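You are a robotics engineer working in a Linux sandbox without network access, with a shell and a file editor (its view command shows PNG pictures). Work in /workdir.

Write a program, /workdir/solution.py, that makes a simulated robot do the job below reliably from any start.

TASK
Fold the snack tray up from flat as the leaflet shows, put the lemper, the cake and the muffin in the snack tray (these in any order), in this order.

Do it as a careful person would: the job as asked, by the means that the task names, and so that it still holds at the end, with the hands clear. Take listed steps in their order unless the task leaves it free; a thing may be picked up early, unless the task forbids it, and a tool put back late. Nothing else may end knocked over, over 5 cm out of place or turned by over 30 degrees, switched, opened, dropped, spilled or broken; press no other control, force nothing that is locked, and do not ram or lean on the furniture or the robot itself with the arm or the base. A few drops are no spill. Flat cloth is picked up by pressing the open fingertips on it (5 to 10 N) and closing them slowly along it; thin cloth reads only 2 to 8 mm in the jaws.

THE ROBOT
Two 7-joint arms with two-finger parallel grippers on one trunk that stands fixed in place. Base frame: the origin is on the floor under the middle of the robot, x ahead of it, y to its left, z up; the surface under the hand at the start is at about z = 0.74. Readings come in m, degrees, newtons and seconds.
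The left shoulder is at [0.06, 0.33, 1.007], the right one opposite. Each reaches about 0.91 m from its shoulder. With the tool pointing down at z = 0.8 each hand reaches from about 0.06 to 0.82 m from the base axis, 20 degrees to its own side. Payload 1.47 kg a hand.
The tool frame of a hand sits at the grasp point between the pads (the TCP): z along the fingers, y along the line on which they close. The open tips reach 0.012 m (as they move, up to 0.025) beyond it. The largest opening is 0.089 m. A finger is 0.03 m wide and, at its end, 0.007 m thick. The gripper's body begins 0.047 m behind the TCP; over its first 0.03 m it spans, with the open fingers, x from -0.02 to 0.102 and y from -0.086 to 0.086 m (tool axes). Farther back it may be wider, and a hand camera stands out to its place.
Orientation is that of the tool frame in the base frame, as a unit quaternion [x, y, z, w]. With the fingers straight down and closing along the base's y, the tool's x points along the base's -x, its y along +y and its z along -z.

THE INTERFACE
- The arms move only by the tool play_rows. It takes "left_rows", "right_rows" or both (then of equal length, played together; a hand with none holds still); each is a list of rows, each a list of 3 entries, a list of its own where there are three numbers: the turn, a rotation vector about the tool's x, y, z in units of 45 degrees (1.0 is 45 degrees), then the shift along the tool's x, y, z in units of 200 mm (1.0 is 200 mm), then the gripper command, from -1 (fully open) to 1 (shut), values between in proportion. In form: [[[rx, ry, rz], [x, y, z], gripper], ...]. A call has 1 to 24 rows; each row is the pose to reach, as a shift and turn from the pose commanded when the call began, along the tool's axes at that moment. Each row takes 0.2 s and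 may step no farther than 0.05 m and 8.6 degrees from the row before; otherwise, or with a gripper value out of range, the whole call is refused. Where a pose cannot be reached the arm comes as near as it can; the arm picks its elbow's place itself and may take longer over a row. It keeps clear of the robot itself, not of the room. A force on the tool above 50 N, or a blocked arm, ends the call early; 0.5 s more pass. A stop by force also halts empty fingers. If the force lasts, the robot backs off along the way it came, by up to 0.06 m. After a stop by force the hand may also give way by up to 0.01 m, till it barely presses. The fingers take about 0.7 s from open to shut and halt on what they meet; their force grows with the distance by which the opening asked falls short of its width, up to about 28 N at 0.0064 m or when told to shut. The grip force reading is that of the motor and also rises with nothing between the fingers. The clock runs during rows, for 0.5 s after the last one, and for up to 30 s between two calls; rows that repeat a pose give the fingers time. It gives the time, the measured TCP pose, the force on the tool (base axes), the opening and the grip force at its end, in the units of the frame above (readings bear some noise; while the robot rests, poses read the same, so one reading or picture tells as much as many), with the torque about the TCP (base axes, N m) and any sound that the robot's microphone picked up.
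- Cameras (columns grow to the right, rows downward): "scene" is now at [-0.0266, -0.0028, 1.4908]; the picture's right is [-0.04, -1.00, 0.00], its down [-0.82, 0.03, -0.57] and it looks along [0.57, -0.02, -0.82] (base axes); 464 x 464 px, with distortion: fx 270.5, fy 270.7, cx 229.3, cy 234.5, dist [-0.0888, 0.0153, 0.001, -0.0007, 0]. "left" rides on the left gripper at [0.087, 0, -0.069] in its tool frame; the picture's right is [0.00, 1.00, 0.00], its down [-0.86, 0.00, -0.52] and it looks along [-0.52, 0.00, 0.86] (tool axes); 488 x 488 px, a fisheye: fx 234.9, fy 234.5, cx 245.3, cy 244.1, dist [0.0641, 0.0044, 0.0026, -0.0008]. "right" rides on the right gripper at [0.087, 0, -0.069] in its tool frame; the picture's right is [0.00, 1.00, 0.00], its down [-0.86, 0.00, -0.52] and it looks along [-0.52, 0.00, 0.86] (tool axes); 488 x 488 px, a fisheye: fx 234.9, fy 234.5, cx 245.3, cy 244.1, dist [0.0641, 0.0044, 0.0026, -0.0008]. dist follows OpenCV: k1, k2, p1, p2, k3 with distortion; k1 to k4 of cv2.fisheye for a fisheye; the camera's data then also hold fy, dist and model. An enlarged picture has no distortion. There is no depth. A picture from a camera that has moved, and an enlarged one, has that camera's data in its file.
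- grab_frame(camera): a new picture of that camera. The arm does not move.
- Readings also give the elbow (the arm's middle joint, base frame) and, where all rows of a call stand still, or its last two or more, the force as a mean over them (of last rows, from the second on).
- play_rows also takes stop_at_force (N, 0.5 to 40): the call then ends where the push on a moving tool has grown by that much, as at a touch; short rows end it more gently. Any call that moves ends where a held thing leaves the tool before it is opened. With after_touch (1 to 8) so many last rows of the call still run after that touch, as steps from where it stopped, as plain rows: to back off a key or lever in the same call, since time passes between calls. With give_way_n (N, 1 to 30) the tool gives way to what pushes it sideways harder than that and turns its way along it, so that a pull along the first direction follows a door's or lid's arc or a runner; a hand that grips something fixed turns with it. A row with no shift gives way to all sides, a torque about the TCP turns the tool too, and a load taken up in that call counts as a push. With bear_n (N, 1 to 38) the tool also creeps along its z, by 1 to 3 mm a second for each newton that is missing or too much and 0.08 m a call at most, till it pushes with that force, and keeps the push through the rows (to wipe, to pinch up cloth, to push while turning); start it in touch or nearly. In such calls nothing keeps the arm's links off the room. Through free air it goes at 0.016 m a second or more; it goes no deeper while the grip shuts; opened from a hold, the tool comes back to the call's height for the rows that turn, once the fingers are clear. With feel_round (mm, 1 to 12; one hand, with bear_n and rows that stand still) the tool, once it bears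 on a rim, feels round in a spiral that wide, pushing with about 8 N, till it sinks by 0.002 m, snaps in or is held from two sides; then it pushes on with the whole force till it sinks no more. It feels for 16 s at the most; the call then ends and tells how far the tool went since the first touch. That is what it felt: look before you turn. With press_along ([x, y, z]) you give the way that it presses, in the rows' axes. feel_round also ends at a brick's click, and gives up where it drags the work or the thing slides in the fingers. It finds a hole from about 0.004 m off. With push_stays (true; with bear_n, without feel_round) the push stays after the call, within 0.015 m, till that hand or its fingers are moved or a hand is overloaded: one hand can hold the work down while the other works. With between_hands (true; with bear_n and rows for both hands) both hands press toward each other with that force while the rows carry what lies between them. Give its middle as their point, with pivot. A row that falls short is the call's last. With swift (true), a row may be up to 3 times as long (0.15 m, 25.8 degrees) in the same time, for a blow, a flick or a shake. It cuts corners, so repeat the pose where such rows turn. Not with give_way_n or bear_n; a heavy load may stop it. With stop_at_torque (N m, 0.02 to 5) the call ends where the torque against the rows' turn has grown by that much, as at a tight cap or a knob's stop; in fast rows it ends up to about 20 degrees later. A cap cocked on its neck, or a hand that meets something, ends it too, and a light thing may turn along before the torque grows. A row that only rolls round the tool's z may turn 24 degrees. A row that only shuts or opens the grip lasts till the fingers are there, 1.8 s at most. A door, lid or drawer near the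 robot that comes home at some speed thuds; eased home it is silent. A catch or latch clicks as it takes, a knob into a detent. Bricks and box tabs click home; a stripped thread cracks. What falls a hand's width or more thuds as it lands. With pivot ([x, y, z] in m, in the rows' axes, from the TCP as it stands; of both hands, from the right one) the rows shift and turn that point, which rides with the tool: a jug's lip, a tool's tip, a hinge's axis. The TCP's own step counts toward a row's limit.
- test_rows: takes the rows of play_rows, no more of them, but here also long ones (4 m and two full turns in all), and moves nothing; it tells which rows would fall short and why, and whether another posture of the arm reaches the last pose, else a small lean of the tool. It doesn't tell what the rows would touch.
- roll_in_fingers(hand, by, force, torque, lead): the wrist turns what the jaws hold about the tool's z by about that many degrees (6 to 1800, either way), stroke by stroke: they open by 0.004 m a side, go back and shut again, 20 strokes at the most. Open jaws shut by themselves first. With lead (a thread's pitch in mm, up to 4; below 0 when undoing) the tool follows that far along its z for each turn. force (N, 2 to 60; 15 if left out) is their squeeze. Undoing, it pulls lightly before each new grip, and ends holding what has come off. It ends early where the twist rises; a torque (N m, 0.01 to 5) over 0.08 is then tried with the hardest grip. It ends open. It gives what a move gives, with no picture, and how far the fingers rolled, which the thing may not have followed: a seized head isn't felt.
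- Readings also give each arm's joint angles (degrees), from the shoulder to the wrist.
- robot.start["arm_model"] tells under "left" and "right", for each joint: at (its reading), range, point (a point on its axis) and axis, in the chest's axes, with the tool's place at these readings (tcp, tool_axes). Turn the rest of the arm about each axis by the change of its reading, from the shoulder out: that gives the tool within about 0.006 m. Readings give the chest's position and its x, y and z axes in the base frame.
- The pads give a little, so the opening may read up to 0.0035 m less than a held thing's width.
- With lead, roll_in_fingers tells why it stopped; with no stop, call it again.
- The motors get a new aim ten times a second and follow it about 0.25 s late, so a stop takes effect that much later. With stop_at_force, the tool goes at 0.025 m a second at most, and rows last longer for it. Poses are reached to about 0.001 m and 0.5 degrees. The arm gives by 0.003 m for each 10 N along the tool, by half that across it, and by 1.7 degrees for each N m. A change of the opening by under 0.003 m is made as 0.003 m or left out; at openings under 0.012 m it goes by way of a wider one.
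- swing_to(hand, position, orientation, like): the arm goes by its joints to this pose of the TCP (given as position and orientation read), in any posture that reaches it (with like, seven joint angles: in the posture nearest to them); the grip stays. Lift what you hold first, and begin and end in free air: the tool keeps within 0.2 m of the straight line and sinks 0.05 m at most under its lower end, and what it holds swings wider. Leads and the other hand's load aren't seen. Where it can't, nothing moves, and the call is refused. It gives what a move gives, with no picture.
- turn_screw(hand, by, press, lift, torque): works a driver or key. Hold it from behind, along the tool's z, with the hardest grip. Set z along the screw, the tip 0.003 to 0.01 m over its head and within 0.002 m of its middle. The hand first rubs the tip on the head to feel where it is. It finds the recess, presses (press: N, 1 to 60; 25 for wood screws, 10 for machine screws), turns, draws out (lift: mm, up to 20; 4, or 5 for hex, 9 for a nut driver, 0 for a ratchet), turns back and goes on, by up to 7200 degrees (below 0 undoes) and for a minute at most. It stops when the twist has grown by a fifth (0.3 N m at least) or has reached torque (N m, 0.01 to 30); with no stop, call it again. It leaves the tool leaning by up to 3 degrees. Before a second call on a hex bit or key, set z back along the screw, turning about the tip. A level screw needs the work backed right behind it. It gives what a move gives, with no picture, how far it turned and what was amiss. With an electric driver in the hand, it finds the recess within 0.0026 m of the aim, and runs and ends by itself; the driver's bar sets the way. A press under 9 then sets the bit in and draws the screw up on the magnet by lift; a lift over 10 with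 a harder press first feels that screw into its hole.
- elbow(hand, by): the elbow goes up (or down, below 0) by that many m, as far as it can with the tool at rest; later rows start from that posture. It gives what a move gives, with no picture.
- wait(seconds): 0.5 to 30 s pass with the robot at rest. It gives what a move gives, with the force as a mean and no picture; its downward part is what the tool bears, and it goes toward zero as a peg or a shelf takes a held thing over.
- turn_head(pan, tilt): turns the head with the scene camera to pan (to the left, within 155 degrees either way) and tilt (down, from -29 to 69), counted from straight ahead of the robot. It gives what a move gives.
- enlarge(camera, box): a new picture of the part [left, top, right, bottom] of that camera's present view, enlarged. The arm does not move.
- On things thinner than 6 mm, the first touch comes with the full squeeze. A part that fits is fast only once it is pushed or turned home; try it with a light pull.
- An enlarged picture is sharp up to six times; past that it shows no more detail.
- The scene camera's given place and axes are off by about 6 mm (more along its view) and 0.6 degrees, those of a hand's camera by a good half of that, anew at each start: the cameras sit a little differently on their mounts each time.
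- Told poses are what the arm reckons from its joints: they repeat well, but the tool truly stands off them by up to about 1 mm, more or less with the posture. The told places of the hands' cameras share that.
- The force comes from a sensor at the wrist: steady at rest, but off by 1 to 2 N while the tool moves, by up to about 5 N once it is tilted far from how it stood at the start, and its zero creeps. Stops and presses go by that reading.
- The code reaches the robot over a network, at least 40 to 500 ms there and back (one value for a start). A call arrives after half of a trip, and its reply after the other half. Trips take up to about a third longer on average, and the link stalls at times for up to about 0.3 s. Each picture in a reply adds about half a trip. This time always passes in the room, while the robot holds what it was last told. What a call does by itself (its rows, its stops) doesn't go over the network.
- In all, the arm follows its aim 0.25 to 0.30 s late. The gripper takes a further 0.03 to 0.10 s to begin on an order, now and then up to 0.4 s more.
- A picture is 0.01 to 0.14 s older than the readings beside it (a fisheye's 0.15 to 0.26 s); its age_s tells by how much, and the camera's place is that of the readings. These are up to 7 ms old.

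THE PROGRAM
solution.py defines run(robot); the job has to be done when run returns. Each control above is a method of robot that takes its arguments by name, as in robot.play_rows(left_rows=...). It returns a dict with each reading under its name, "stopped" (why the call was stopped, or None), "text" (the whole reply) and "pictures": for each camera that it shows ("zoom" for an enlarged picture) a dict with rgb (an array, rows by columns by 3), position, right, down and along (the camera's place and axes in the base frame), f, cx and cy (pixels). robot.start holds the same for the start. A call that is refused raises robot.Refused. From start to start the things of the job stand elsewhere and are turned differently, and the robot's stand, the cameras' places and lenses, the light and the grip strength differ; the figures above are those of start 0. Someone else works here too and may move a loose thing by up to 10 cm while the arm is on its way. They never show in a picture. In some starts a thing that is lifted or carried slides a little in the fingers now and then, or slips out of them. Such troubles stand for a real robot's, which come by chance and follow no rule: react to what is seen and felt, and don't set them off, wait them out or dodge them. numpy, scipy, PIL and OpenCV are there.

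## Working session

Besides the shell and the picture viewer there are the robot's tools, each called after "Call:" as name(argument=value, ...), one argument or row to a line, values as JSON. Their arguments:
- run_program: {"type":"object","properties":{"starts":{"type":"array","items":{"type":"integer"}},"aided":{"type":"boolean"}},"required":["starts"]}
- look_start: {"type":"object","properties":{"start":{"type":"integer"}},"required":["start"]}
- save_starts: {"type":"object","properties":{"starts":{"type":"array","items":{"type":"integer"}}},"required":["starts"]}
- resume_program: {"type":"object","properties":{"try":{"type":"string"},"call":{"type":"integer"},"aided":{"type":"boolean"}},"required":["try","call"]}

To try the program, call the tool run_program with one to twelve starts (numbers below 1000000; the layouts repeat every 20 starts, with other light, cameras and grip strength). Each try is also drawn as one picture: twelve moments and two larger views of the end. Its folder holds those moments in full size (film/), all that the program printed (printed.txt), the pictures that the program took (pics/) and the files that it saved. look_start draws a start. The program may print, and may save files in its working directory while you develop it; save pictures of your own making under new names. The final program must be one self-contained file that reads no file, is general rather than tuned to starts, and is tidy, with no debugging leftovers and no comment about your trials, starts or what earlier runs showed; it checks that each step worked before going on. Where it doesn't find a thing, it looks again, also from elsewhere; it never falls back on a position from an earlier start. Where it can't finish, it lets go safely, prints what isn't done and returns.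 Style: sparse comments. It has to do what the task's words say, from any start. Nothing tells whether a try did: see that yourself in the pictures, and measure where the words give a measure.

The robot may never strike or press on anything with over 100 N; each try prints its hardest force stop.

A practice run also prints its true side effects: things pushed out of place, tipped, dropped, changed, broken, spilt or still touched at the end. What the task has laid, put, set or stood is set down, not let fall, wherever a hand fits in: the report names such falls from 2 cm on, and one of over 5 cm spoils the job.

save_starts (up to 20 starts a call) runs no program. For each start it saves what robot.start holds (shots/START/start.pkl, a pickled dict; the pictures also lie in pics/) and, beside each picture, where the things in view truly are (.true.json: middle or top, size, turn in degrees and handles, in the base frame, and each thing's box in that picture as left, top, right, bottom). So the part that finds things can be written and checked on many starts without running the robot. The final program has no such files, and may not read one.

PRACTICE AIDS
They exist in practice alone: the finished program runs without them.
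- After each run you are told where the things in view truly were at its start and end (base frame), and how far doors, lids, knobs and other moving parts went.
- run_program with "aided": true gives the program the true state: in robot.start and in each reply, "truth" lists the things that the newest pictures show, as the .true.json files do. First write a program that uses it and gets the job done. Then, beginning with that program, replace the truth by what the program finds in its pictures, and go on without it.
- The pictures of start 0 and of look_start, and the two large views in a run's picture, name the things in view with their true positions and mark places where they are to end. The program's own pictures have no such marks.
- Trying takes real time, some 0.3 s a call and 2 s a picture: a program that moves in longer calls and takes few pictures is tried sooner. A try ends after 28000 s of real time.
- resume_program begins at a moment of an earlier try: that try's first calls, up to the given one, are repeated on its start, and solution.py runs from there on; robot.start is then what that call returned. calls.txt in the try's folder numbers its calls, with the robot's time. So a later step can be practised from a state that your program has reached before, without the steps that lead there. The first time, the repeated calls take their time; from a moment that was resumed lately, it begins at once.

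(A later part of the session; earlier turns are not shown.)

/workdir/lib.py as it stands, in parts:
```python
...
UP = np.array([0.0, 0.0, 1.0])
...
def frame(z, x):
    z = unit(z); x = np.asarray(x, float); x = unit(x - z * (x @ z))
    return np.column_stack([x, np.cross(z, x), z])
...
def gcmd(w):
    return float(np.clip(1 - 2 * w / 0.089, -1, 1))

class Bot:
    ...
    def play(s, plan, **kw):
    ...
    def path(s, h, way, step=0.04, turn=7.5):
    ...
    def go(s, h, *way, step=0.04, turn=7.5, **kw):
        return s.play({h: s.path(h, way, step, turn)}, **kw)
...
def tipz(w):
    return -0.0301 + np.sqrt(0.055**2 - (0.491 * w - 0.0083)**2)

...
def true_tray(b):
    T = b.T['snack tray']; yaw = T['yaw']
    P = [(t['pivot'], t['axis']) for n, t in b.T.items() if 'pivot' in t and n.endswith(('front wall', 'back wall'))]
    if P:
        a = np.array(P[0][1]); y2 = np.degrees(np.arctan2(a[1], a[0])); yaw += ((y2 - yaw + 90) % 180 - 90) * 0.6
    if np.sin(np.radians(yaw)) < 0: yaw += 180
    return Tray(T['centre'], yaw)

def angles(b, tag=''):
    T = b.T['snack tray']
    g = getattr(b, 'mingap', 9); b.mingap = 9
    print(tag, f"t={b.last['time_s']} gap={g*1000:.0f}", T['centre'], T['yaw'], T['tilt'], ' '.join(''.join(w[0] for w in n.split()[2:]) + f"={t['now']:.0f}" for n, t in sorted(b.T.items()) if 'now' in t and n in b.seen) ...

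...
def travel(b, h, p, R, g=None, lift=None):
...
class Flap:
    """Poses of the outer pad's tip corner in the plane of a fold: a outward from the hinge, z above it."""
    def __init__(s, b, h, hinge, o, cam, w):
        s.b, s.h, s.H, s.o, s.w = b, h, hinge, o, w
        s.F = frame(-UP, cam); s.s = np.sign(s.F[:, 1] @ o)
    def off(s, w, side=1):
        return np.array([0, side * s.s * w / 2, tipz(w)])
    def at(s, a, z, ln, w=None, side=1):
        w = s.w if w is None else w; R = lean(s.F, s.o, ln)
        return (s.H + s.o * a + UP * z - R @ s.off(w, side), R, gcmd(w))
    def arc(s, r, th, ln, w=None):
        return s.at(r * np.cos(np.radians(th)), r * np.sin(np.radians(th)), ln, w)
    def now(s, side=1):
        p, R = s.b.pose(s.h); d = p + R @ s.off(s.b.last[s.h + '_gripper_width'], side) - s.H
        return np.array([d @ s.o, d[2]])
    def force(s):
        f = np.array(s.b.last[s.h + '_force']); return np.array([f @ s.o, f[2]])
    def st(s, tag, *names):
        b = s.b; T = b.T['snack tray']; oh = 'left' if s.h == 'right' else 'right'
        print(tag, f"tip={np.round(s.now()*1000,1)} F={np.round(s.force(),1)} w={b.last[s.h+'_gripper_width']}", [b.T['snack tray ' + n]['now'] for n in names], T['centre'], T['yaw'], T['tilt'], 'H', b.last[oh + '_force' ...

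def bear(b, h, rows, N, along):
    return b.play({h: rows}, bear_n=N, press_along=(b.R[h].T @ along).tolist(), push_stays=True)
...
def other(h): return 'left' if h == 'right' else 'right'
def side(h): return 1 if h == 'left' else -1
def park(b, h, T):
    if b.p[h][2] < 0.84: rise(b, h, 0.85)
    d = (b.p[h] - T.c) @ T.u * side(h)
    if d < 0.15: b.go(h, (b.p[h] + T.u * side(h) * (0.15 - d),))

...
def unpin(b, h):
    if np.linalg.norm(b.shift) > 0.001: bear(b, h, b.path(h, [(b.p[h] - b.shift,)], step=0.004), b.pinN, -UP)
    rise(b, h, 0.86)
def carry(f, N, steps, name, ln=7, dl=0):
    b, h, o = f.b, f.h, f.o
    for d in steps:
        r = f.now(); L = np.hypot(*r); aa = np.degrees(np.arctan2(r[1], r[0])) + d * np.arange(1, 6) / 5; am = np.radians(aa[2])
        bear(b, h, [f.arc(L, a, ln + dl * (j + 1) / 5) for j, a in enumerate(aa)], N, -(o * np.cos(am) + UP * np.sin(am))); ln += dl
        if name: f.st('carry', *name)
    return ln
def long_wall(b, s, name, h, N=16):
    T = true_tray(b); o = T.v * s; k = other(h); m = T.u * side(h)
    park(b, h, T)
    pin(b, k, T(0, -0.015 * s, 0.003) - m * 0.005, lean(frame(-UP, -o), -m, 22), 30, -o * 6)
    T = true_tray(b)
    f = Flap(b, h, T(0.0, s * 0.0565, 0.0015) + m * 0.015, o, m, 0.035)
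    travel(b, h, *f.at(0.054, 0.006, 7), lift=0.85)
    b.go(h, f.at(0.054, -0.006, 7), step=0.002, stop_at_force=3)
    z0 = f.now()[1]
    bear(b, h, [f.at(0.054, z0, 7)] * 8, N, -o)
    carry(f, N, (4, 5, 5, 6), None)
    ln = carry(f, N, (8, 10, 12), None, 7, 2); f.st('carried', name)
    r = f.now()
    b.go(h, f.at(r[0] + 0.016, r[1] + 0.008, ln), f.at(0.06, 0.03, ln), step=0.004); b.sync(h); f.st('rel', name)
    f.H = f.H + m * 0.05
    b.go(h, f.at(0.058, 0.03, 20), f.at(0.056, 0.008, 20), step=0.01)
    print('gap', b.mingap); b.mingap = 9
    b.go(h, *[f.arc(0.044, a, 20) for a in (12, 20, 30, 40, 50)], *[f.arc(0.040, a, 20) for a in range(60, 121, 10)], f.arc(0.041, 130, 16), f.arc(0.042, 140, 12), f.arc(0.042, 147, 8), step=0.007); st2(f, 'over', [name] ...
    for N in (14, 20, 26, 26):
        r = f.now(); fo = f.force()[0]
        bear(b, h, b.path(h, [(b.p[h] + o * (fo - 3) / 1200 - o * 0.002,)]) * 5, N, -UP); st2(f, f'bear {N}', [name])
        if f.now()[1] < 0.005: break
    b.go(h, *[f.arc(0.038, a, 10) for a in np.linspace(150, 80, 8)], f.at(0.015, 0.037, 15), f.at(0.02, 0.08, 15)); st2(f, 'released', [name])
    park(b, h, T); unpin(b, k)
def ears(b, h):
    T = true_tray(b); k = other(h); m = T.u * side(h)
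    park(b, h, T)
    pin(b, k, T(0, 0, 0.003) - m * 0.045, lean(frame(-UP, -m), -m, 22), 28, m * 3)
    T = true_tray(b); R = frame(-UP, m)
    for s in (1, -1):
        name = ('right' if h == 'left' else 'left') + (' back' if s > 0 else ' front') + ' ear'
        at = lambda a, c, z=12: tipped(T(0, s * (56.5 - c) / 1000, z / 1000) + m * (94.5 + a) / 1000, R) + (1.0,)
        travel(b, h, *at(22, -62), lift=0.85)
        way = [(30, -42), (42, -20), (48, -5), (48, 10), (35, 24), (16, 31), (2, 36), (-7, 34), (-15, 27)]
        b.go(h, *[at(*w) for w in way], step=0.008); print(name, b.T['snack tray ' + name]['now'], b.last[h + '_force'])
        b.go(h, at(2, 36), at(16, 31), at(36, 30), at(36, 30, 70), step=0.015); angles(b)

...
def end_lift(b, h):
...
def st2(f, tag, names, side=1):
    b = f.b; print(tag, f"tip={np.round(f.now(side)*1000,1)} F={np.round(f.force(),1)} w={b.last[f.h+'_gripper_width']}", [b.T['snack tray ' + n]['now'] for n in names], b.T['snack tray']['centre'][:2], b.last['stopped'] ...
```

View /workdir/v/a.png

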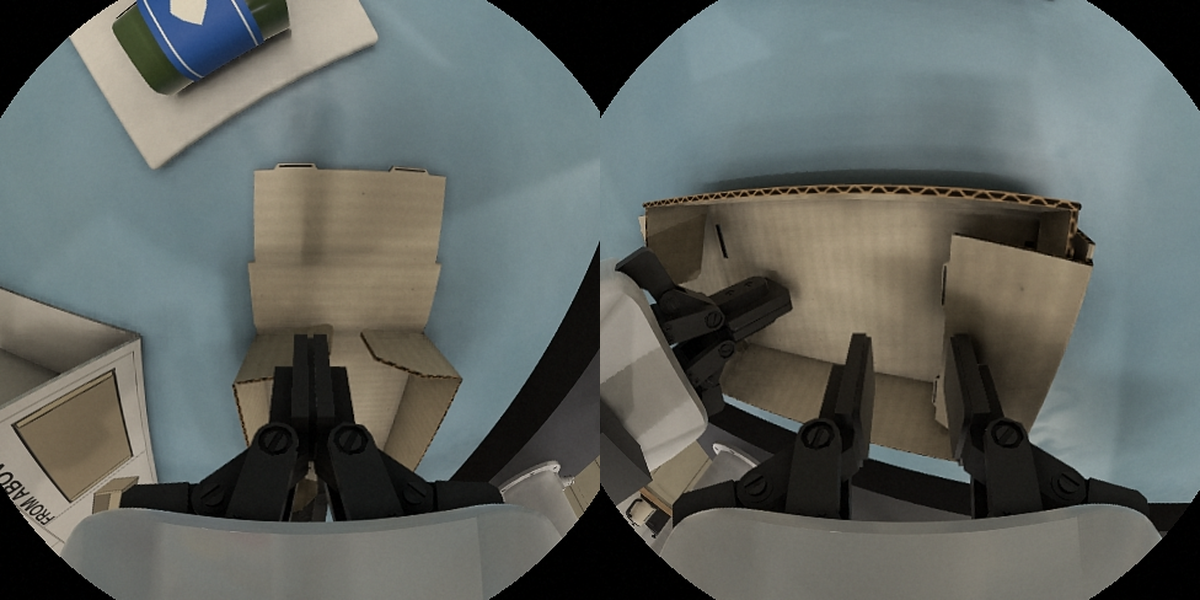

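```bash
cd /workdir; python - <<'E'
s=open('lib.py').read()
i=s.index("    b.go(h, f.at(0.058, 0.03, 20), f.at(0.056, 0.008, 20), step=0.01)")
j=s.index("    park(b, h, T); unpin(b, k)\ndef ears")
s=s[:i]+'''    f.w = 0.0; f.y = -0.007
    b.go(h, f.at(0.060, 0.04, 20)); b.play({h: [f.at(0.060, 0.04, 20)]}); b.go(h, f.at(0.056, 0.009, 20), step=0.01)
    print('gap', b.mingap); b.mingap = 9
    b.go(h, *[f.arc(0.044, a, 20) for a in (12, 20, 30, 40, 50)], *[f.arc(0.040, a, 20) for a in range(60, 121, 10)], f.arc(0.041, 130, 16), f.arc(0.042, 140, 12), f.arc(0.042, 150, 8), step=0.007); st2(f, 'over', [name] + enames)
    for N in (14, 20, 26, 32):
        r = f.now(); fo = f.force()[0]
        bear(b, h, b.path(h, [(b.p[h] + o * (fo - 2) / 1200 * -1 - o * 0.001,)]) * 5, N, -UP); st2(f, f'bear {N}', [name] + enames)
        if f.now()[1] < 0.005: break
    b.go(h, *[f.arc(0.038, a, 10) for a in np.linspace(160, 80, 9)], f.at(0.015, 0.037, 15), f.at(0.02, 0.08, 15)); st2(f, 'released', [name] + enames)
'''+s[j:]
s=s.replace("T = true_tray(b); o = T.v * s; k = other(h); m = T.u * side(h)\n","T = true_tray(b); o = T.v * s; k = other(h); m = T.u * side(h); enames = [e + name.split()[0] + ' ear' for e in ('left ', 'right ')]\n")
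s=s.replace("travel(b, h, *at(22, -62), lift=0.85)\n        way = [(30, -42), (42, -20),","travel(b, h, *at(28, -58), lift=0.85)\n        way = [(42, -20),")
s=s.replace("s.F = frame(-UP, cam); s.s = np.sign(s.F[:, 1] @ o)","s.F = frame(-UP, cam); s.s = np.sign(s.F[:, 1] @ o); s.y = 0.0")
s=s.replace("return np.array([0, side * s.s * w / 2, tipz(w)])","return np.array([0, s.s * (side * w / 2 + s.y), tipz(w)])")
open('lib.py','w').write(s)
E
cat > e.py <<'E'
def run(robot):
    b = Bot(robot)
    long_wall(b, 1, 'back wall', 'right'); angles(b)
    long_wall(b, -1, 'front wall', 'left'); angles(b)
    ears(b, 'left'); park(b, 'left', true_tray(b)); unpin(b, 'right')
    ears(b, 'right'); robot.grab_frame(camera='right')
    f = end_lift(b, 'right'); angles(b)
E
grep -n "fo - 2" lib.py; grep -n "bear" runs/026_start18/printed.txt; cat lib.py e.py > solution.py
```

```text
285:        bear(b, h, b.path(h, [(b.p[h] + o * (fo - 2) / 1200 * -1 - o * 0.001,)]) * 5, N, -UP); st2(f, f'bear {N}', [name] + enames)
6:bear 14 tip=[-39.9   1.7] F=[ 4.2 13.4] w=0.0364 [0.0] [0.435, 0.114] 
13:bear 14 tip=[-28.9  24.3] F=[ 4.6 10.7] w=0.0364 [142.3] [0.446, 0.113] 
14:bear 20 tip=[-26.   17.1] F=[ 8.9 12.6] w=0.0374 [149.0] [0.446, 0.113] 
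15:bear 26 tip=[-20.7   0.2] F=[12.3 10.1] w=0.0399 [159.4] [0.446, 0.113] 
```

```bash
cd /workdir; python - <<'E'
s=open('lib.py').read()
s=s.replace("r = f.now(); fo = f.force()[0]\n","r = f.now(); da = np.clip(-0.040 - r[0], -0.004, 0.004)\n")
s=s.replace("[(b.p[h] + o * (fo - 2) / 1200 * -1 - o * 0.001,)]","[(b.p[h] + o * da,)]")
open('lib.py','w').write(s)
E
cat lib.py e.py > solution.py
```

```text
(no output)
```

Call:
run_program(
  starts=[18],
  aided=true,
)

```text
start 18: the program ran to its end; ended at 228 s after 103 calls; force stops 2, the hardest at 50 N; side effects: st box is still touched; st board is still touched; picture: runs/027_start18/film.png
truly, at the start (base frame, m): snack tray middle [0.427, 0.116, 0.741], turned 94.0 degrees; lemper middle [0.517, -0.145, 0.766], turned -60.0 degrees; snack tray inside top [0.423, 0.115, 0.743], turned 94.0 degrees; cake middle [0.558, -0.211, 0.765], turned -145.0 degrees; muffin middle [0.599, -0.276, 0.767], turned -148.0 degrees; snack tray front wall middle [0.507, 0.121, 0.741], turned to -0.0 degrees (shut 90.0, open 0.0); snack tray back wall middle [0.347, 0.11, 0.741], turned to -0.0 degrees (shut 90.0, open 0.0); snack tray right outer wall middle [0.418, 0.238, 0.741], turned to 0.0 degrees (shut 90.0, open 0.0); snack tray right front ear middle [0.498, 0.24, 0.741], turned to 0.0 degrees (shut 90.0, open 0.0); snack tray right wall top middle [0.416, 0.265, 0.741], turned to -0.0 degrees (shut 90.0, open 0.0); snack tray right back ear middle [0.339, 0.229, 0.741], turned to -0.0 degrees (shut 90.0, open 0.0); snack tray left outer wall middle [0.436, -0.007, 0.741], turned to 0.0 degrees (shut 90.0, open 0.0); snack tray left front ear middle [0.514, 0.002, 0.741], turned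 to -0.0 degrees (shut 90.0, open 0.0); snack tray right inner wall middle [0.414, 0.292, 0.741], turned to -0.0 degrees (shut 90.0, open 0.0); snack tray left back ear middle [0.356, -0.009, 0.741], turned to 0.0 degrees (shut 90.0, open 0.0); snack tray left wall top middle [0.438, -0.034, 0.741], turned to -0.0 degrees (shut 90.0, open 0.0)
truly, at the end (base frame, m): snack tray middle [0.431, 0.098, 0.741], turned 109.0 degrees; lemper middle [0.517, -0.145, 0.766], turned -60.0 degrees; snack tray inside top [0.428, 0.096, 0.743], turned 109.0 degrees; cake middle [0.558, -0.211, 0.765], turned -145.0 degrees; muffin middle [0.599, -0.276, 0.767], turned -148.0 degrees; snack tray left inner wall middle [0.489, -0.069, 0.742], turned to 0.1 degrees (shut 90.0, open 0.0); snack tray left wall top middle [0.48, -0.044, 0.742], turned to -0.1 degrees (shut 90.0, open 0.0); snack tray right outer wall middle [0.392, 0.214, 0.742], turned to 0.0 degrees (shut 90.0, open 0.0); snack tray left outer wall middle [0.471, -0.018, 0.742], turned to 0.0 degrees (shut 90.0, open 0.0); snack tray front wall middle [0.486, 0.117, 0.766], turned to 86.2 degrees (shut 90.0, open 0.0); snack tray right front ear middle [0.445, 0.229, 0.764], turned to 5.7 degrees (shut 90.0, open 0.0); snack tray right wall top middle [0.383, 0.24, 0.742], turned to 0.1 degrees (shut 90.0, open 0.0); snack tray back wall middle [0.355, 0.072, 0.742], turned to 0.1 degrees (shut 90.0, open 0.0); snack tray left front ear middle [0.497, 0.013, 0.766], turned to 75.4 degrees (shut 90.0, open 0.0); snack tray right back ear middle [0.318, 0.185, 0.742], turned to 0.1 degrees (shut 90.0, open 0.0); snack tray left back ear middle [0.395, -0.041, 0.742], turned to 0.3 degrees (shut 90.0, open 0.0)
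truly, parts that move: snack tray front wall turns from 90 (shut) to 0 (open) degrees: -0 at the start, -0 to 161.4 on the way, 86.2 at the end; snack tray back wall turns from 90 (shut) to 0 (open) degrees: -0 at the start, -0 to 8 on the way, 0.1 at the end; snack tray right outer wall turns from 90 (shut) to 0 (open) degrees: 0 at the start, 0 to 0.1 on the way, 0 at the end; snack tray right front ear turns from 90 (shut) to 0 (open) degrees: 0 at the start, -78.9 to 5.8 on the way, 5.7 at the end; snack tray right wall top turns from 90 (shut) to 0 (open) degrees: -0 at the start, -0 to 0.1 on the way, 0.1 at the end; snack tray right back ear turns from 90 (shut) to 0 (open) degrees: -0 at the start, -0 to 0.1 on the way, 0.1 at the end; snack tray left outer wall turns from 90 (shut) to 0 (open) degrees: 0 at the start, 0 to 0.1 on the way, 0 at the end; snack tray left front ear turns from 90 (shut) to 0 (open) degrees: -0 at the start, -78.9 to 148.8 on the way, 75.4 at the end
6] 
 t=63.2 gap=9 [0.443, 0.112, 0.741] 95.0 0 bw=0 fw=0 lbe=0 lfe=0 liw=-0 low=0 lwt=-0 rbe=0 rfe=0 row=0 rwt=-0
carried tip=[26.8 38.8] F=[14.  10.4] w=0.0374 [52.7] [0.446, 0.115, 0.741] 95.0 0 H [-7.1, -1.8, 30.7] 
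rel tip=[46.6 19. ] F=[0.  0.5] w=0.0347 [23.1] [0.446, 0.115, 0.741] 95.0 0 H [-6.8, -1.4, 30.4] 
gap 0.004264236338554145
over tip=[-31.1  26.6] F=[6.3 8.2] w=0.0 [138.4, -6.2, -6.2] [0.446, 0.115] 
bear 14 tip=[-34.2  23.1] F=[ 6.4 12.4] w=0.0 [144.6, -21.9, -21.9] [0.446, 0.115] 
bear 20 tip=[-36.8  19. ] F=[ 6.  16.4] w=0.0 [152.0, -46.1, -46.1] [0.446, 0.115] 
bear 26 tip=[-39.2  13.8] F=[ 3.3 26.3] w=0.0 [161.0, -78.8, -78.8] [0.446, 0.115] 
bear 32 tip=[-39.4  13.5] F=[ 3.3 30.5] w=0.0 [161.4, -78.9, -78.9] [0.446, 0.115] 
released tip=[11.1 61.9] F=[0.5 0.5] w=0.0 [92.7, -41.8, -41.8] [0.446, 0.115] 
 t=130.8 gap=10 [0.445, 0.114, 0.741] 95.0 0 bw=0 fw=93 lbe=0 lfe=-42 low=0 lwt=-0 rbe=0 rfe=-42 riw=-0 row=0 rwt=-0
posture right [61.7, 29.1, -21.1, 117.9, 56.0, 33.2, 81.8] [ 34.  27.   9. 120.  35.  24.  95.]
   STOPPED stopped in row 12 (left hand): the force on the tool passed its limit at 50 N (the readings are from after the stop); the commanded pose is now the measured one
right back ear 0.0 [0.3, 0.3, 0.4]
 t=157.9 gap=54 [0.447, 0.115, 0.741] 95.0 0 bw=0 fw=93 lbe=0 lfe=-42 low=0 lwt=-0 rbe=0 rfe=-42 riw=-0 row=0 rwt=-0
right front ear 5.8 [0.2, 0.1, 0.5]
 t=168.0 gap=55 [0.426, 0.092, 0.741] 109.0 0 bw=0 fw=93 lbe=0 lfe=-42 liw=0 low=0 lwt=-0 rfe=6 riw=0 row=0 rwt=0
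posture right [67.8, 10.8, -24.7, 141.6, 9.2, 28.9, 106.7] [ 42.  10.  -0. 142.   0.  29. 113.]
left back ear 0.3 [-0.3, 0.1, -0.2]
 t=195.2 gap=52 [0.432, 0.098, 0.741] 109.0 0 bw=0 fw=93 lbe=0 lfe=-42 liw=-0 low=0 lwt=-0 rbe=0 rfe=6 row=0 rwt=0
left front ear 148.8 [-0.4, -0.8, -0.1]
 t=205.3 gap=52 [0.432, 0.098, 0.741] 109.0 0 bw=0 fw=86 lfe=75 liw=-0 low=0 lwt=-0 rbe=0 rfe=6 riw=0 row=0 rwt=0
press tip=[29.7  8.7] F=[-0.3 -0.5] w=0.0301 [0.0, -0.0, -0.0, 0.3, 75.4] [0.431, 0.098, 0.741] 109.0 0 H [2.1, -2.3, 28.1] 
carried tip=[-0.4  1.9] F=[3.7 8.7] w=0.0304 [-0.0, -0.0, 0.1, 0.3, 78.5] [0.431, 0.098] 
rel tip=[60.1 24.1] F=[-0.2 -0.6] w=0.0301 [0.0, -0.1, 0.1, 0.3, 75.4] [0.431, 0.098, 0.741] 109.0 0 H [1.6, -1.9, 28.9] 
hook tip=[107.3   4.9] F=[-0.6  0.1] w=0.0301 [0.0, -0.1, 0.1, 0.3, 75.4] [0.431, 0.098, 0.741] 109.0 0 H [1.2, -1.9, 29.6] 
 t=227.8 gap=115 [0.431, 0.098, 0.741] 109.0 0 bw=0 fw=86 lbe=0 lfe=75 liw=0 low=0 lwt=-0 rbe=0 rfe=6 row=0 rwt=0
```

```bash
cd /workdir; head -12 runs/027_start18/printed.txt; head -30 runs/027_start18/calls.txt; diff <(head -20 runs/027_start18/calls.txt) <(head -20 runs/022_start18/calls.txt)
```

```text
   STOPPED stopped in row 5 (left hand): the force on the tool passed its limit at 50 N (the readings are from after the stop); the commanded pose is now the measured one
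carried tip=[-1.2  2.2] F=[10.9 11.8] w=0.0343 [-0.0] [0.436, 0.117, 0.742] 95.0 0 H [4.5, 1.5, 3.4] 
rel tip=[54.6 22.5] F=[-0.3 -0.1] w=0.0343 [-0.0] [0.435, 0.116, 0.741] 95.0 0 H [1.0, 0.4, 3.6] 
gap -0.009789280832663297
over tip=[-36.4  21.5] F=[-0.2  0. ] w=0.0 [0.0, 0.0, 0.0] [0.435, 0.116] 
bear 14 tip=[-40.6   2.3] F=[ 6.6 18.7] w=0.0 [0.0, 0.0, 0.0] [0.435, 0.116] 
released tip=[19.9 70.6] F=[-0.  -0.1] w=0.0 [0.0, 0.0, 0.0] [0.435, 0.116] 
 t=63.2 gap=9 [0.443, 0.112, 0.741] 95.0 0 bw=0 fw=0 lbe=0 lfe=0 liw=-0 low=0 lwt=-0 rbe=0 rfe=0 row=0 rwt=-0
carried tip=[26.8 38.8] F=[14.  10.4] w=0.0374 [52.7] [0.446, 0.115, 0.741] 95.0 0 H [-7.1, -1.8, 30.7] 
rel tip=[46.6 19. ] F=[0.  0.5] w=0.0347 [23.1] [0.446, 0.115, 0.741] 95.0 0 H [-6.8, -1.4, 30.4] 
gap 0.004264236338554145
over tip=[-31.1  26.6] F=[6.3 8.2] w=0.0 [138.4, -6.2, -6.2] [0.446, 0.115] 
1 5.5 s play_rows
2 7.7 s play_rows
3 9.3 s play_rows
4 11.2 s play_rows
5 12.8 s play_rows
6 18.3 s play_rows
7 23.8 s play_rows
8 24.9 s play_rows
9 26.6 s play_rows
10 28.8 s play_rows
11 30.4 s play_rows
12 32.0 s play_rows
13 33.6 s play_rows
14 35.3 s play_rows
15 36.9 s play_rows
16 38.5 s play_rows
17 40.1 s play_rows
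18 44.4 s play_rows
19 45.5 s play_rows
20 46.3 s play_rows
21 47.6 s play_rows
22 52.9 s play_rows
23 54.5 s play_rows
24 57.5 s play_rows
25 58.7 s play_rows
26 60.3 s play_rows
27 62.0 s play_rows
28 63.2 s play_rows
29 64.6 s play_rows
30 70.2 s play_rows
4,20c4,20
< 4 11.2 s play_rows
< 5 12.8 s play_rows
< 6 18.3 s play_rows
< 7 23.8 s play_rows
< 8 24.9 s play_rows
< 9 26.6 s play_rows
< 10 28.8 s play_rows
< 11 30.4 s play_rows
< 12 32.0 s play_rows
< 13 33.6 s play_rows
< 14 35.3 s play_rows
< 15 36.9 s play_rows
< 16 38.5 s play_rows
< 17 40.1 s play_rows
< 18 44.4 s play_rows
< 19 45.5 s play_rows
< 20 46.3 s play_rows
---
> 4 11.1 s play_rows
> 5 12.7 s play_rows
> 6 13.9 s play_rows
> 7 19.4 s play_rows
> 8 24.8 s play_rows
> 9 26.0 s play_rows
> 10 27.5 s play_rows
> 11 29.7 s play_rows
> 12 31.3 s play_rows
> 13 32.9 s play_rows
> 14 34.5 s play_rows
> 15 36.1 s play_rows
> 16 37.7 s play_rows
> 17 39.3 s play_rows
> 18 40.9 s play_rows
> 19 43.5 s play_rows
> 20 45.9 s play_rows
```

```bash
cd /workdir; cat > e.py <<'E'
def run(robot):
    b = Bot(robot); h='right'; s=1; b.g['left']=1.0; b.g[h]=gcmd(0.035)
    T = true_tray(b); o = T.v * s; m = T.u * side(h)
    f = Flap(b, h, T(0.0, s * 0.0565, 0.0015) + m * 0.015, o, m, 0.035)
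    def pr():
        L=b.last; print(L['time_s'], L['left_position'], L['left_force'], L['left_moment'], L['left_joint angles'], L['left_gripper_width'], L['left_grip_force']); print('      ', L['right_position'], L['right_force'], L['right_joint angles'], b.T['snack tray back wall']['now'], b.T['snack tray']['centre'])
    pr()
    for d in (4, 5, 5, 6, 8):
        carry(f, 16, (d,), None); pr()
        if b.last['stopped']: print(b.last['text']); break
    robot.grab_frame(camera='scene')
E
cat lib.py e.py > solution.py
```

```text
(no output)
```

Call:
resume_program(
  try="027_start18",
  call=10,
  aided=true,
)

```text
start 18: the program ran to its end; ended at 37 s after 6 calls; force stops 0; side effects: st box is still touched; st box back is still touched; picture: runs/028_start18/film.png
truly, at the start (base frame, m): snack tray middle [0.427, 0.116, 0.741], turned 94.0 degrees; lemper middle [0.517, -0.145, 0.766], turned -60.0 degrees; snack tray inside top [0.423, 0.115, 0.743], turned 94.0 degrees; cake middle [0.558, -0.211, 0.765], turned -145.0 degrees; muffin middle [0.599, -0.276, 0.767], turned -148.0 degrees; snack tray front wall middle [0.507, 0.121, 0.741], turned to -0.0 degrees (shut 90.0, open 0.0); snack tray back wall middle [0.347, 0.11, 0.741], turned to -0.0 degrees (shut 90.0, open 0.0); snack tray right outer wall middle [0.418, 0.238, 0.741], turned to 0.0 degrees (shut 90.0, open 0.0); snack tray right front ear middle [0.498, 0.24, 0.741], turned to 0.0 degrees (shut 90.0, open 0.0); snack tray right wall top middle [0.416, 0.265, 0.741], turned to -0.0 degrees (shut 90.0, open 0.0); snack tray right back ear middle [0.339, 0.229, 0.741], turned to -0.0 degrees (shut 90.0, open 0.0); snack tray left outer wall middle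 [0.436, -0.007, 0.741], turned to 0.0 degrees (shut 90.0, open 0.0); snack tray left front ear middle [0.514, 0.002, 0.741], turned to -0.0 degrees (shut 90.0, open 0.0); snack tray right inner wall middle [0.414, 0.292, 0.741], turned to -0.0 degrees (shut 90.0, open 0.0); snack tray left back ear middle [0.356, -0.009, 0.741], turned to 0.0 degrees (shut 90.0, open 0.0); snack tray left wall top middle [0.438, -0.034, 0.741], turned to -0.0 degrees (shut 90.0, open 0.0)
truly, at the end (base frame, m): snack tray middle [0.43, 0.117, 0.741], turned 94.0 degrees; lemper middle [0.517, -0.145, 0.766], turned -60.0 degrees; snack tray inside top [0.426, 0.117, 0.743], turned 94.0 degrees; cake middle [0.558, -0.211, 0.765], turned -145.0 degrees; muffin middle [0.599, -0.276, 0.767], turned -148.0 degrees; snack tray back wall middle [0.351, 0.111, 0.75], turned to 19.3 degrees (shut 90.0, open 0.0); snack tray front wall middle [0.51, 0.123, 0.742], turned to 0.0 degrees (shut 90.0, open 0.0); snack tray left back ear middle [0.361, -0.008, 0.749], turned to 0.0 degrees (shut 90.0, open 0.0); snack tray right outer wall middle [0.421, 0.239, 0.742], turned to 0.2 degrees (shut 90.0, open 0.0); snack tray right front ear middle [0.5, 0.242, 0.742], turned to 0.1 degrees (shut 90.0, open 0.0); snack tray right wall top middle [0.419, 0.266, 0.742], turned to -0.0 degrees (shut 90.0, open 0.0); snack tray right back ear middle [0.344, 0.23, 0.749], turned to 0.0 degrees (shut 90.0, open 0.0); snack tray left outer wall middle [0.438, -0.005, 0.742], turned to 0.1 degrees (shut 90.0, open 0.0); snack tray left front ear middle [0.517, 0.003, 0.742], turned to 0.1 degrees (shut 90.0, open 0.0); snack tray right inner wall middle [0.417, 0.293, 0.742], turned to -0.0 degrees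 (shut 90.0, open 0.0); snack tray left wall top middle [0.44, -0.033, 0.742], turned to 0.0 degrees (shut 90.0, open 0.0)
truly, parts that move: snack tray front wall turns from 90 (shut) to 0 (open) degrees: -0 at the start, -0 to -0 on the way, 0 at the end; snack tray back wall turns from 90 (shut) to 0 (open) degrees: -0 at the start, -0 to 19.3 on the way, 19.3 at the end; snack tray right outer wall turns from 90 (shut) to 0 (open) degrees: 0 at the start, 0 to 0.2 on the way, 0.2 at the end; snack tray right front ear turns from 90 (shut) to 0 (open) degrees: 0 at the start, 0 to 0.1 on the way, 0.1 at the end; snack tray right wall top turns from 90 (shut) to 0 (open) degrees: -0 at the start, -0 to -0 on the way, -0 at the end; snack tray right back ear turns from 90 (shut) to 0 (open) degrees: -0 at the start, -0 to -0 on the way, 0 at the end; snack tray left outer wall turns from 90 (shut) to 0 (open) degrees: 0 at the start, 0 to 0.1 on the way, 0.1 at the end; snack tray left front ear turns from 90 (shut) to 0 (open) degrees: -0 at the start, -0 to 0.1 on the way, 0.1 at the end
28.8 [0.4415, 0.1314, 0.7661] [5.4, -0.2, 28.8] [-0.19, 0.09, 0.03] [27.3, 13.0, -2.8, 141.7, 58.4, 23.6, -25.5] 0.0 21.4
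       [0.3413, 0.0938, 0.767] [-16.0, -5.2, 6.4] [60.0, 24.1, -2.5, 122.9, -7.8, 29.9, 149.6] -0.0 [0.427, 0.116, 0.741]
30.4 [0.4415, 0.1314, 0.7661] [5.3, -0.2, 29.0] [-0.19, 0.08, 0.04] [27.3, 13.0, -2.8, 141.7, 58.4, 23.6, -25.5] 0.0 21.2
       [0.3409, 0.0937, 0.7673] [-15.3, -6.2, 2.4] [61.1, 24.0, -3.3, 123.1, -8.7, 29.7, 151.4] 0.1 [0.427, 0.116, 0.741]
32.0 [0.4415, 0.1314, 0.7661] [5.3, -0.2, 28.9] [-0.19, 0.08, 0.04] [27.3, 13.0, -2.8, 141.7, 58.4, 23.6, -25.5] 0.0 20.7
       [0.3409, 0.0938, 0.7691] [-15.5, -5.5, -0.5] [61.2, 23.5, -3.5, 123.6, -8.9, 29.1, 151.6] 2.2 [0.427, 0.116, 0.741]
33.6 [0.4422, 0.1327, 0.7661] [5.2, 0.8, 30.1] [-0.18, 0.09, 0.06] [27.2, 13.0, -2.9, 141.6, 58.3, 23.6, -25.6] 0.0 20.8
       [0.3435, 0.0953, 0.7743] [-12.5, -4.1, -1.5] [61.3, 23.1, -3.6, 123.2, -9.0, 29.7, 151.7] 7.9 [0.43, 0.117, 0.741]
35.3 [0.4422, 0.1327, 0.7661] [5.2, 0.8, 30.2] [-0.17, 0.08, 0.05] [27.2, 13.0, -2.9, 141.6, 58.3, 23.6, -25.6] 0.0 21.6
       [0.3447, 0.0956, 0.7775] [-15.8, -4.9, -1.1] [60.9, 22.8, -3.4, 122.9, -8.5, 30.4, 151.0] 11.8 [0.43, 0.117, 0.741]
36.9 [0.4422, 0.1327, 0.7661] [5.5, 0.8, 29.9] [-0.18, 0.09, 0.04] [27.2, 13.0, -2.9, 141.6, 58.3, 23.6, -25.6] 0.0 20.6
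       [0.3467, 0.0954, 0.7832] [-16.6, -5.0, 0.1] [60.6, 22.4, -3.3, 122.0, -8.1, 32.2, 150.4] 19.3 [0.43, 0.117, 0.741]
```

```bash
cd /workdir; sed -n '/^def run/,$p' runs/021_start18/solution.py; cat runs/021_start18/printed.txt | cut -c1-200 | head -40; head -5 runs/021_start18/calls.txt; echo; cat runs/020_start18/printed.txt | cut -c1-260 | head -20;  head -12 runs/019_start18/printed.txt | cut -c1-200; head -12 runs/017_start18/printed.txt | cut -c1-200;
```

```text
def run(robot):
    b = Bot(robot); T = true_tray(b); h='right'; s=1; o=T.v; m=-T.u; name='back wall'; N=16
    b.g['right']=gcmd(0.035)
    f = Flap(b, h, T(0.0, s * 0.0565, 0.0015) + m * 0.015, o, m, 0.035)
    def more(t): print(t, b.last['time_s'], b.last['left_position'], b.last['left_force'], b.last['left_moment'], b.last['right_force'], b.T['snack tray back wall']['now'], (b.last['stopped'] or '')[:30])
    r = f.now(); L = np.hypot(*r); aa = np.degrees(np.arctan2(r[1], r[0])) + 4 * np.arange(1, 6) / 5; am = np.radians(aa[2])
    bear(b, h, [f.arc(L, a, 7) for a in aa[:4]], N, -(o * np.cos(am) + UP * np.sin(am))); more('4 rows')
    for i in range(4):
        b.note(robot.wait(seconds=0.5)); more('wait')
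    for var,(R,H) in enumerate([(lean(frame(-UP,-m),-m,22),30),(lean(frame(-UP,-m),-m,22),22),(lean(frame(-UP,-o),-m,22),30),(lean(lean(frame(-UP,-m),-m,15),-o,15),30)]):
        b.go(h, f.at(0.06,0.002,7), f.at(0.06,0.02,7), step=0.004); b.sync(h)
        b.shift=-np.array([-0.01,0,0]) if var==0 else b.shift; b.pinN=25; unpin(b,'left')
        T=true_tray(b)
        pin(b,'left',T(0.005,-0.015,0.003),R,H,-o*6); more(f'pin {var}'); print(b.shift, b.last['left_joint angles'])
        T=true_tray(b); f = Flap(b, h, T(0.0, s * 0.0565, 0.0015) + m * 0.015, o, m, 0.035)
        for rep in range(4):
            b.go(h, f.at(0.054,0.006,7), step=0.004)
            b.go(h, f.at(0.054, -0.006, 7), step=0.002, stop_at_force=3)
            bear(b, h, [f.at(0.054, f.now()[1], 7)] * 8, N, -o)
            if not b.last['stopped']: carry(f,N,(4,),None)
            if not b.last['stopped']: carry(f,N,(7,),None)
            more('  try')
            if b.last['stopped']: break
            b.go(h, f.at(0.07,0.003,7), step=0.004); b.sync(h)
4 rows 32.6 [0.441, 0.1316, 0.7709] [4.7, -0.2, 29.6] [0.11, -0.16, 0.0] [-16.1, -4.3, 1.4] -0.0 
wait 33.6 [0.4411, 0.1316, 0.7709] [4.8, -0.4, 29.9] [0.13, -0.15, 0.01] [-16.2, -4.2, 1.3] -0.0 
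wait 34.8 [0.4411, 0.1316, 0.7709] [4.9, -0.2, 29.9] [0.13, -0.15, 0.0] [-16.1, -4.2, 1.3] -0.0 
wait 35.8 [0.4411, 0.1316, 0.7709] [4.8, -0.3, 29.9] [0.14, -0.16, 0.01] [-16.0, -4.2, 1.3] -0.0 
wait 36.9 [0.4412, 0.1317, 0.7709] [4.9, -0.3, 29.8] [0.14, -0.16, 0.01] [-16.0, -4.1, 1.3] -0.0 
   hand gap 2.3
   hand gap 3.4
   hand gap -2.9
   hand gap -1.5
   hand gap 0.6
   hand gap 1.7
   hand gap 2.5
   hand gap 2.9
pin 0 50.4 [0.421, 0.1336, 0.7709] [7.5, 0.2, 27.1] [0.12, -0.21, -0.03] [0.1, 0.3, -0.2] 1.1 
[-0.013   0.0016  0.    ] [23.0, 9.3, 3.0, 146.0, 57.8, 21.4, 65.8]
   hand gap 1.1
   hand gap 6.5
   hand gap 6.1
  try 59.4 [0.421, 0.1337, 0.7709] [7.1, 0.7, 29.1] [0.14, -0.19, 0.0] [-15.2, -1.3, -1.3] 7.5 
   hand gap 6.3
   hand gap 6.0
  try 69.4 [0.4214, 0.1336, 0.7709] [8.3, 0.2, 27.6] [0.11, -0.2, 0.01] [-14.6, -1.2, -1.1] 6.7 
   hand gap 7.1
   hand gap 5.1
   hand gap 4.8
  try 79.6 [0.4214, 0.1337, 0.7709] [7.8, 0.3, 28.7] [0.18, -0.21, -0.02] [-15.0, -0.9, -1.3] 6.6 
   hand gap 7.5
   hand gap 4.6
   hand gap 4.6
  try 89.6 [0.4214, 0.1337, 0.7709] [8.0, 0.5, 28.7] [0.17, -0.18, -0.01] [-12.8, 0.8, -1.3] 6.5 
   hand gap 5.9
pin 1 105.5 [0.4264, 0.1323, 0.7711] [5.6, 1.1, 22.6] [0.19, -0.15, -0.03] [0.4, 0.2, -0.3] 0.2 
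[-0.0098  0.0009  0.    ] [23.1, 9.9, 2.8, 145.2, 57.7, 21.3, 65.9]
   hand gap 7.2
   hand gap 5.6
  try 114.7 [0.4266, 0.1328, 0.7711] [6.5, 1.9, 21.8] [0.19, -0.15, 0.0] [-14.0, -2.0, -1.2] 5.4 
   hand gap 5.6
   hand gap 2.9
   hand gap 3.0
  try 125.5 [0.4268, 0.1331, 0.771] [6.7, 2.9, 21.8] [0.17, -0.17, -0.01] [-13.6, -3.3, -0.7] 5.3 
1 5.5 s play_rows
2 9.3 s play_rows
3 10.7 s play_rows
4 12.4 s play_rows
5 14.1 s play_rows

start tip=[46.6 -0.3] F=[15.6  5.8] w=0.0385 [-0.0] [0.427, 0.116, 0.741] 94.0 0 H [4.7, -0.4, 29.8] 
   31.2 [0.441, 0.1316, 0.7709] [23.0, 11.8, 1.9, 142.6, 56.0, 22.1, 66.3] [0.15, -0.16, 0.01] 30
   STOPPED stopped in row 5 (left hand): the force on the tool passed its limit at 50 N (the readings are from after the stop); the commanded pose is now the measured one
carry tip=[42.1 -0.3] F=[-0.2  1.1] w=0.0353 [0.3] [0.433, 0.117, 0.741] 95.0 0 H [0.1, 0.3, 0.0] stopped in row 5 (left hand): the force on the tool passed its limit at 50 N (the readings are from after the stop); the commanded pose is now the measured one
   33.2 [0.4416, 0.1326, 0.7721] [23.1, 11.5, 1.7, 142.7, 55.3, 22.1, 67.0] [-0.05, 0.0, 0.03] None
time_s: 33.2
left_position: [0.4416, 0.1326, 0.7721]
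left_orientation: [0.672, 0.715, -0.117, 0.153]
left_force: [0.1, 0.3, 0.0]
left_moment: [-0.05, 0.0, 0.03]
left_gripper_width: 0.0
left_grip_force: 21.3
left_joint angles: [23.1, 11.5, 1.7, 142.7, 55.3, 22.1, 67.0]
left_elbow: [0.1608, 0.2861, 1.284]
right_position: [0.3442, 0.0946, 0.7673]
right_orientation: [0.73, -0.681, 0.044, -0.043]
right_force: [0.3, -0.9, 1.1]
right_moment: [-0.03, 0.05, 0.02]
right_gripper_width: 0.0353
right_grip_force: 0.1
   STOPPED stopped in row 5 (left hand): the force on the tool passed its limit at 50 N (the readings are from after the stop); the commanded pose is now the measured one
   hand gap 5.5
   hand gap -3.6
   hand gap -10.1
   hand gap -10.4
   hand gap -7.7
   hand gap -16.3
carried tip=[8.1 2.8] F=[-0.9  1.8] w=0.0353 [-0.0] [0.453, 0.119, 0.741] 96.0 0 H [-0.7, 0.9, 3.1] 
   hand gap -4.5
rel tip=[62.4 28.8] F=[-0.2  0.1] w=0.0353 [0.0] [0.453, 0.119, 0.741] 96.0 0 H [-0.5, -0.1, 1.8] 
   hand gap 6.4
over tip=[-36.8  13.4] F=[-0.5  0. ] w=0.0353 [0.0] [0.453, 0.119, 0.741] 96.0 0 H [-0.2, -0.1, 2.3] 
hold t=12.4 l p=[0.442  0.1306 0.7709] err=[0. 0. 0.] aerr=0.0 F=[-11.0, 4.4, 31.6] w=0.0 stop=None
pre t=15.2 l p=[0.441  0.1306 0.7708] err=[0. 0. 0.] aerr=0.0 F=[5.8, -0.5, 29.6] w=0.0 stop=None
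down tip=[54.7 -0.2] F=[-0.1 -0.1] w=0.0353 [0.0] [0.428, 0.115, 0.741] 94.0 0 H [4.7, -0.3, 31.9] stopped in row 5 (right hand): the force on the tool changed by as much as was asked; the commanded p
press tip=[47.2 -0.5] F=[16.1  6.1] w=0.0388 [-0.0] [0.428, 0.115, 0.741] 94.0 0 H [5.3, -0.4, 31.2] 
carry tip=[46.6  2.9] F=[16.4 -0.4] w=0.0385 [3.9] [0.428, 0.115, 0.741] 94.0 0 H [5.0, -0.2, 31.8] 
   STOPPED stopped in row 6 (left hand): the force on the tool passed its limit at 50 N (the readings are from after the stop); the commanded pose is now the measured one
carry tip=[44.4  8. ] F=[-1.1  0.1] w=0.0353 [0.1] [0.431, 0.116, 0.742] 95.0 0 H [-0.9, 0.9, 2.6] stopped in row 6 (left hand): the force on the tool passed its limit at 50 N (the readings are from a
carry tip=[6.3 8.1] F=[-0.3 -0.1] w=0.0353 [0.1] [0.431, 0.116, 0.741] 95.0 0 H [0.0, 0.0, 1.5] 
   hand gap -3.9
carry tip=[-3.4  2.1] F=[ 6.6 14.3] w=0.0364 [-0.0] [0.434, 0.118, 0.742] 95.0 0 H [0.4, 0.3, 1.2] 
   hand gap -6.8
rel tip=[58.8 21.5] F=[-0.2  0. ] w=0.0353 [-0.0] [0.434, 0.117, 0.741] 95.0 0 H [-0.3, -0.3, 1.4] 
```

```bash
cd /workdir; python - <<'E'
s=open('lib.py').read()
i=s.index("def carry("); j=s.index("def long_wall")
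s=s[:i]+'''def carry(f, N, steps, name, ln=7, dl=0):
    b, h, o = f.b, f.h, f.o; t = np.cross(UP, o)
    for d in steps:
        r = f.now(); L = np.hypot(*r); aa = np.degrees(np.arctan2(r[1], r[0])) + d * np.arange(1, 6) / 5; am = np.radians(aa[2])
        rows = [f.arc(L, a, ln + dl * (j + 1) / 5) for j, a in enumerate(aa)]
        slack = (b.p[h] - rows[0][0]) @ t + np.clip(b.last[h + '_force'] @ t / 1200, -0.004, 0.004)
        rep = bear(b, h, [(p + t * slack, R, g) for p, R, g in rows], N, -(o * np.cos(am) + UP * np.sin(am))); ln += dl
        if name: f.st(f"carry lat={b.last[h + '_force'] @ t:.1f}", *name)
        if rep['stopped']: raise RuntimeError('carry stopped')
    return ln
'''+s[j:]
s=s.replace("-m, 22), 30, -o * 6)","-m, 22), 32, -o * 9.5)")
s=s.replace('''    bear(b, h, [f.at(0.054, z0, 7)] * 8, N, -o)
    carry(f, N, (4, 5, 5, 6), None)''','''    bear(b, h, [f.at(0.054, z0, 7)] * 6, N * 0.7, -o)
    carry(f, N, (0, 4, 5, 5, 6), [name])''')
s=s.replace("for N in (14, 20, 26, 32):","for N in (16, 24, 28):")
open('lib.py','w').write(s)
E
cat > e.py <<'E'
def run(robot):
    b = Bot(robot)
    long_wall(b, 1, 'back wall', 'right'); angles(b)
    long_wall(b, -1, 'front wall', 'left'); angles(b)
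    ears(b, 'left'); park(b, 'left', true_tray(b)); unpin(b, 'right')
    ears(b, 'right'); robot.grab_frame(camera='right')
    f = end_lift(b, 'right'); angles(b)
E
cat lib.py e.py > solution.py
```

```text
(no output)
```

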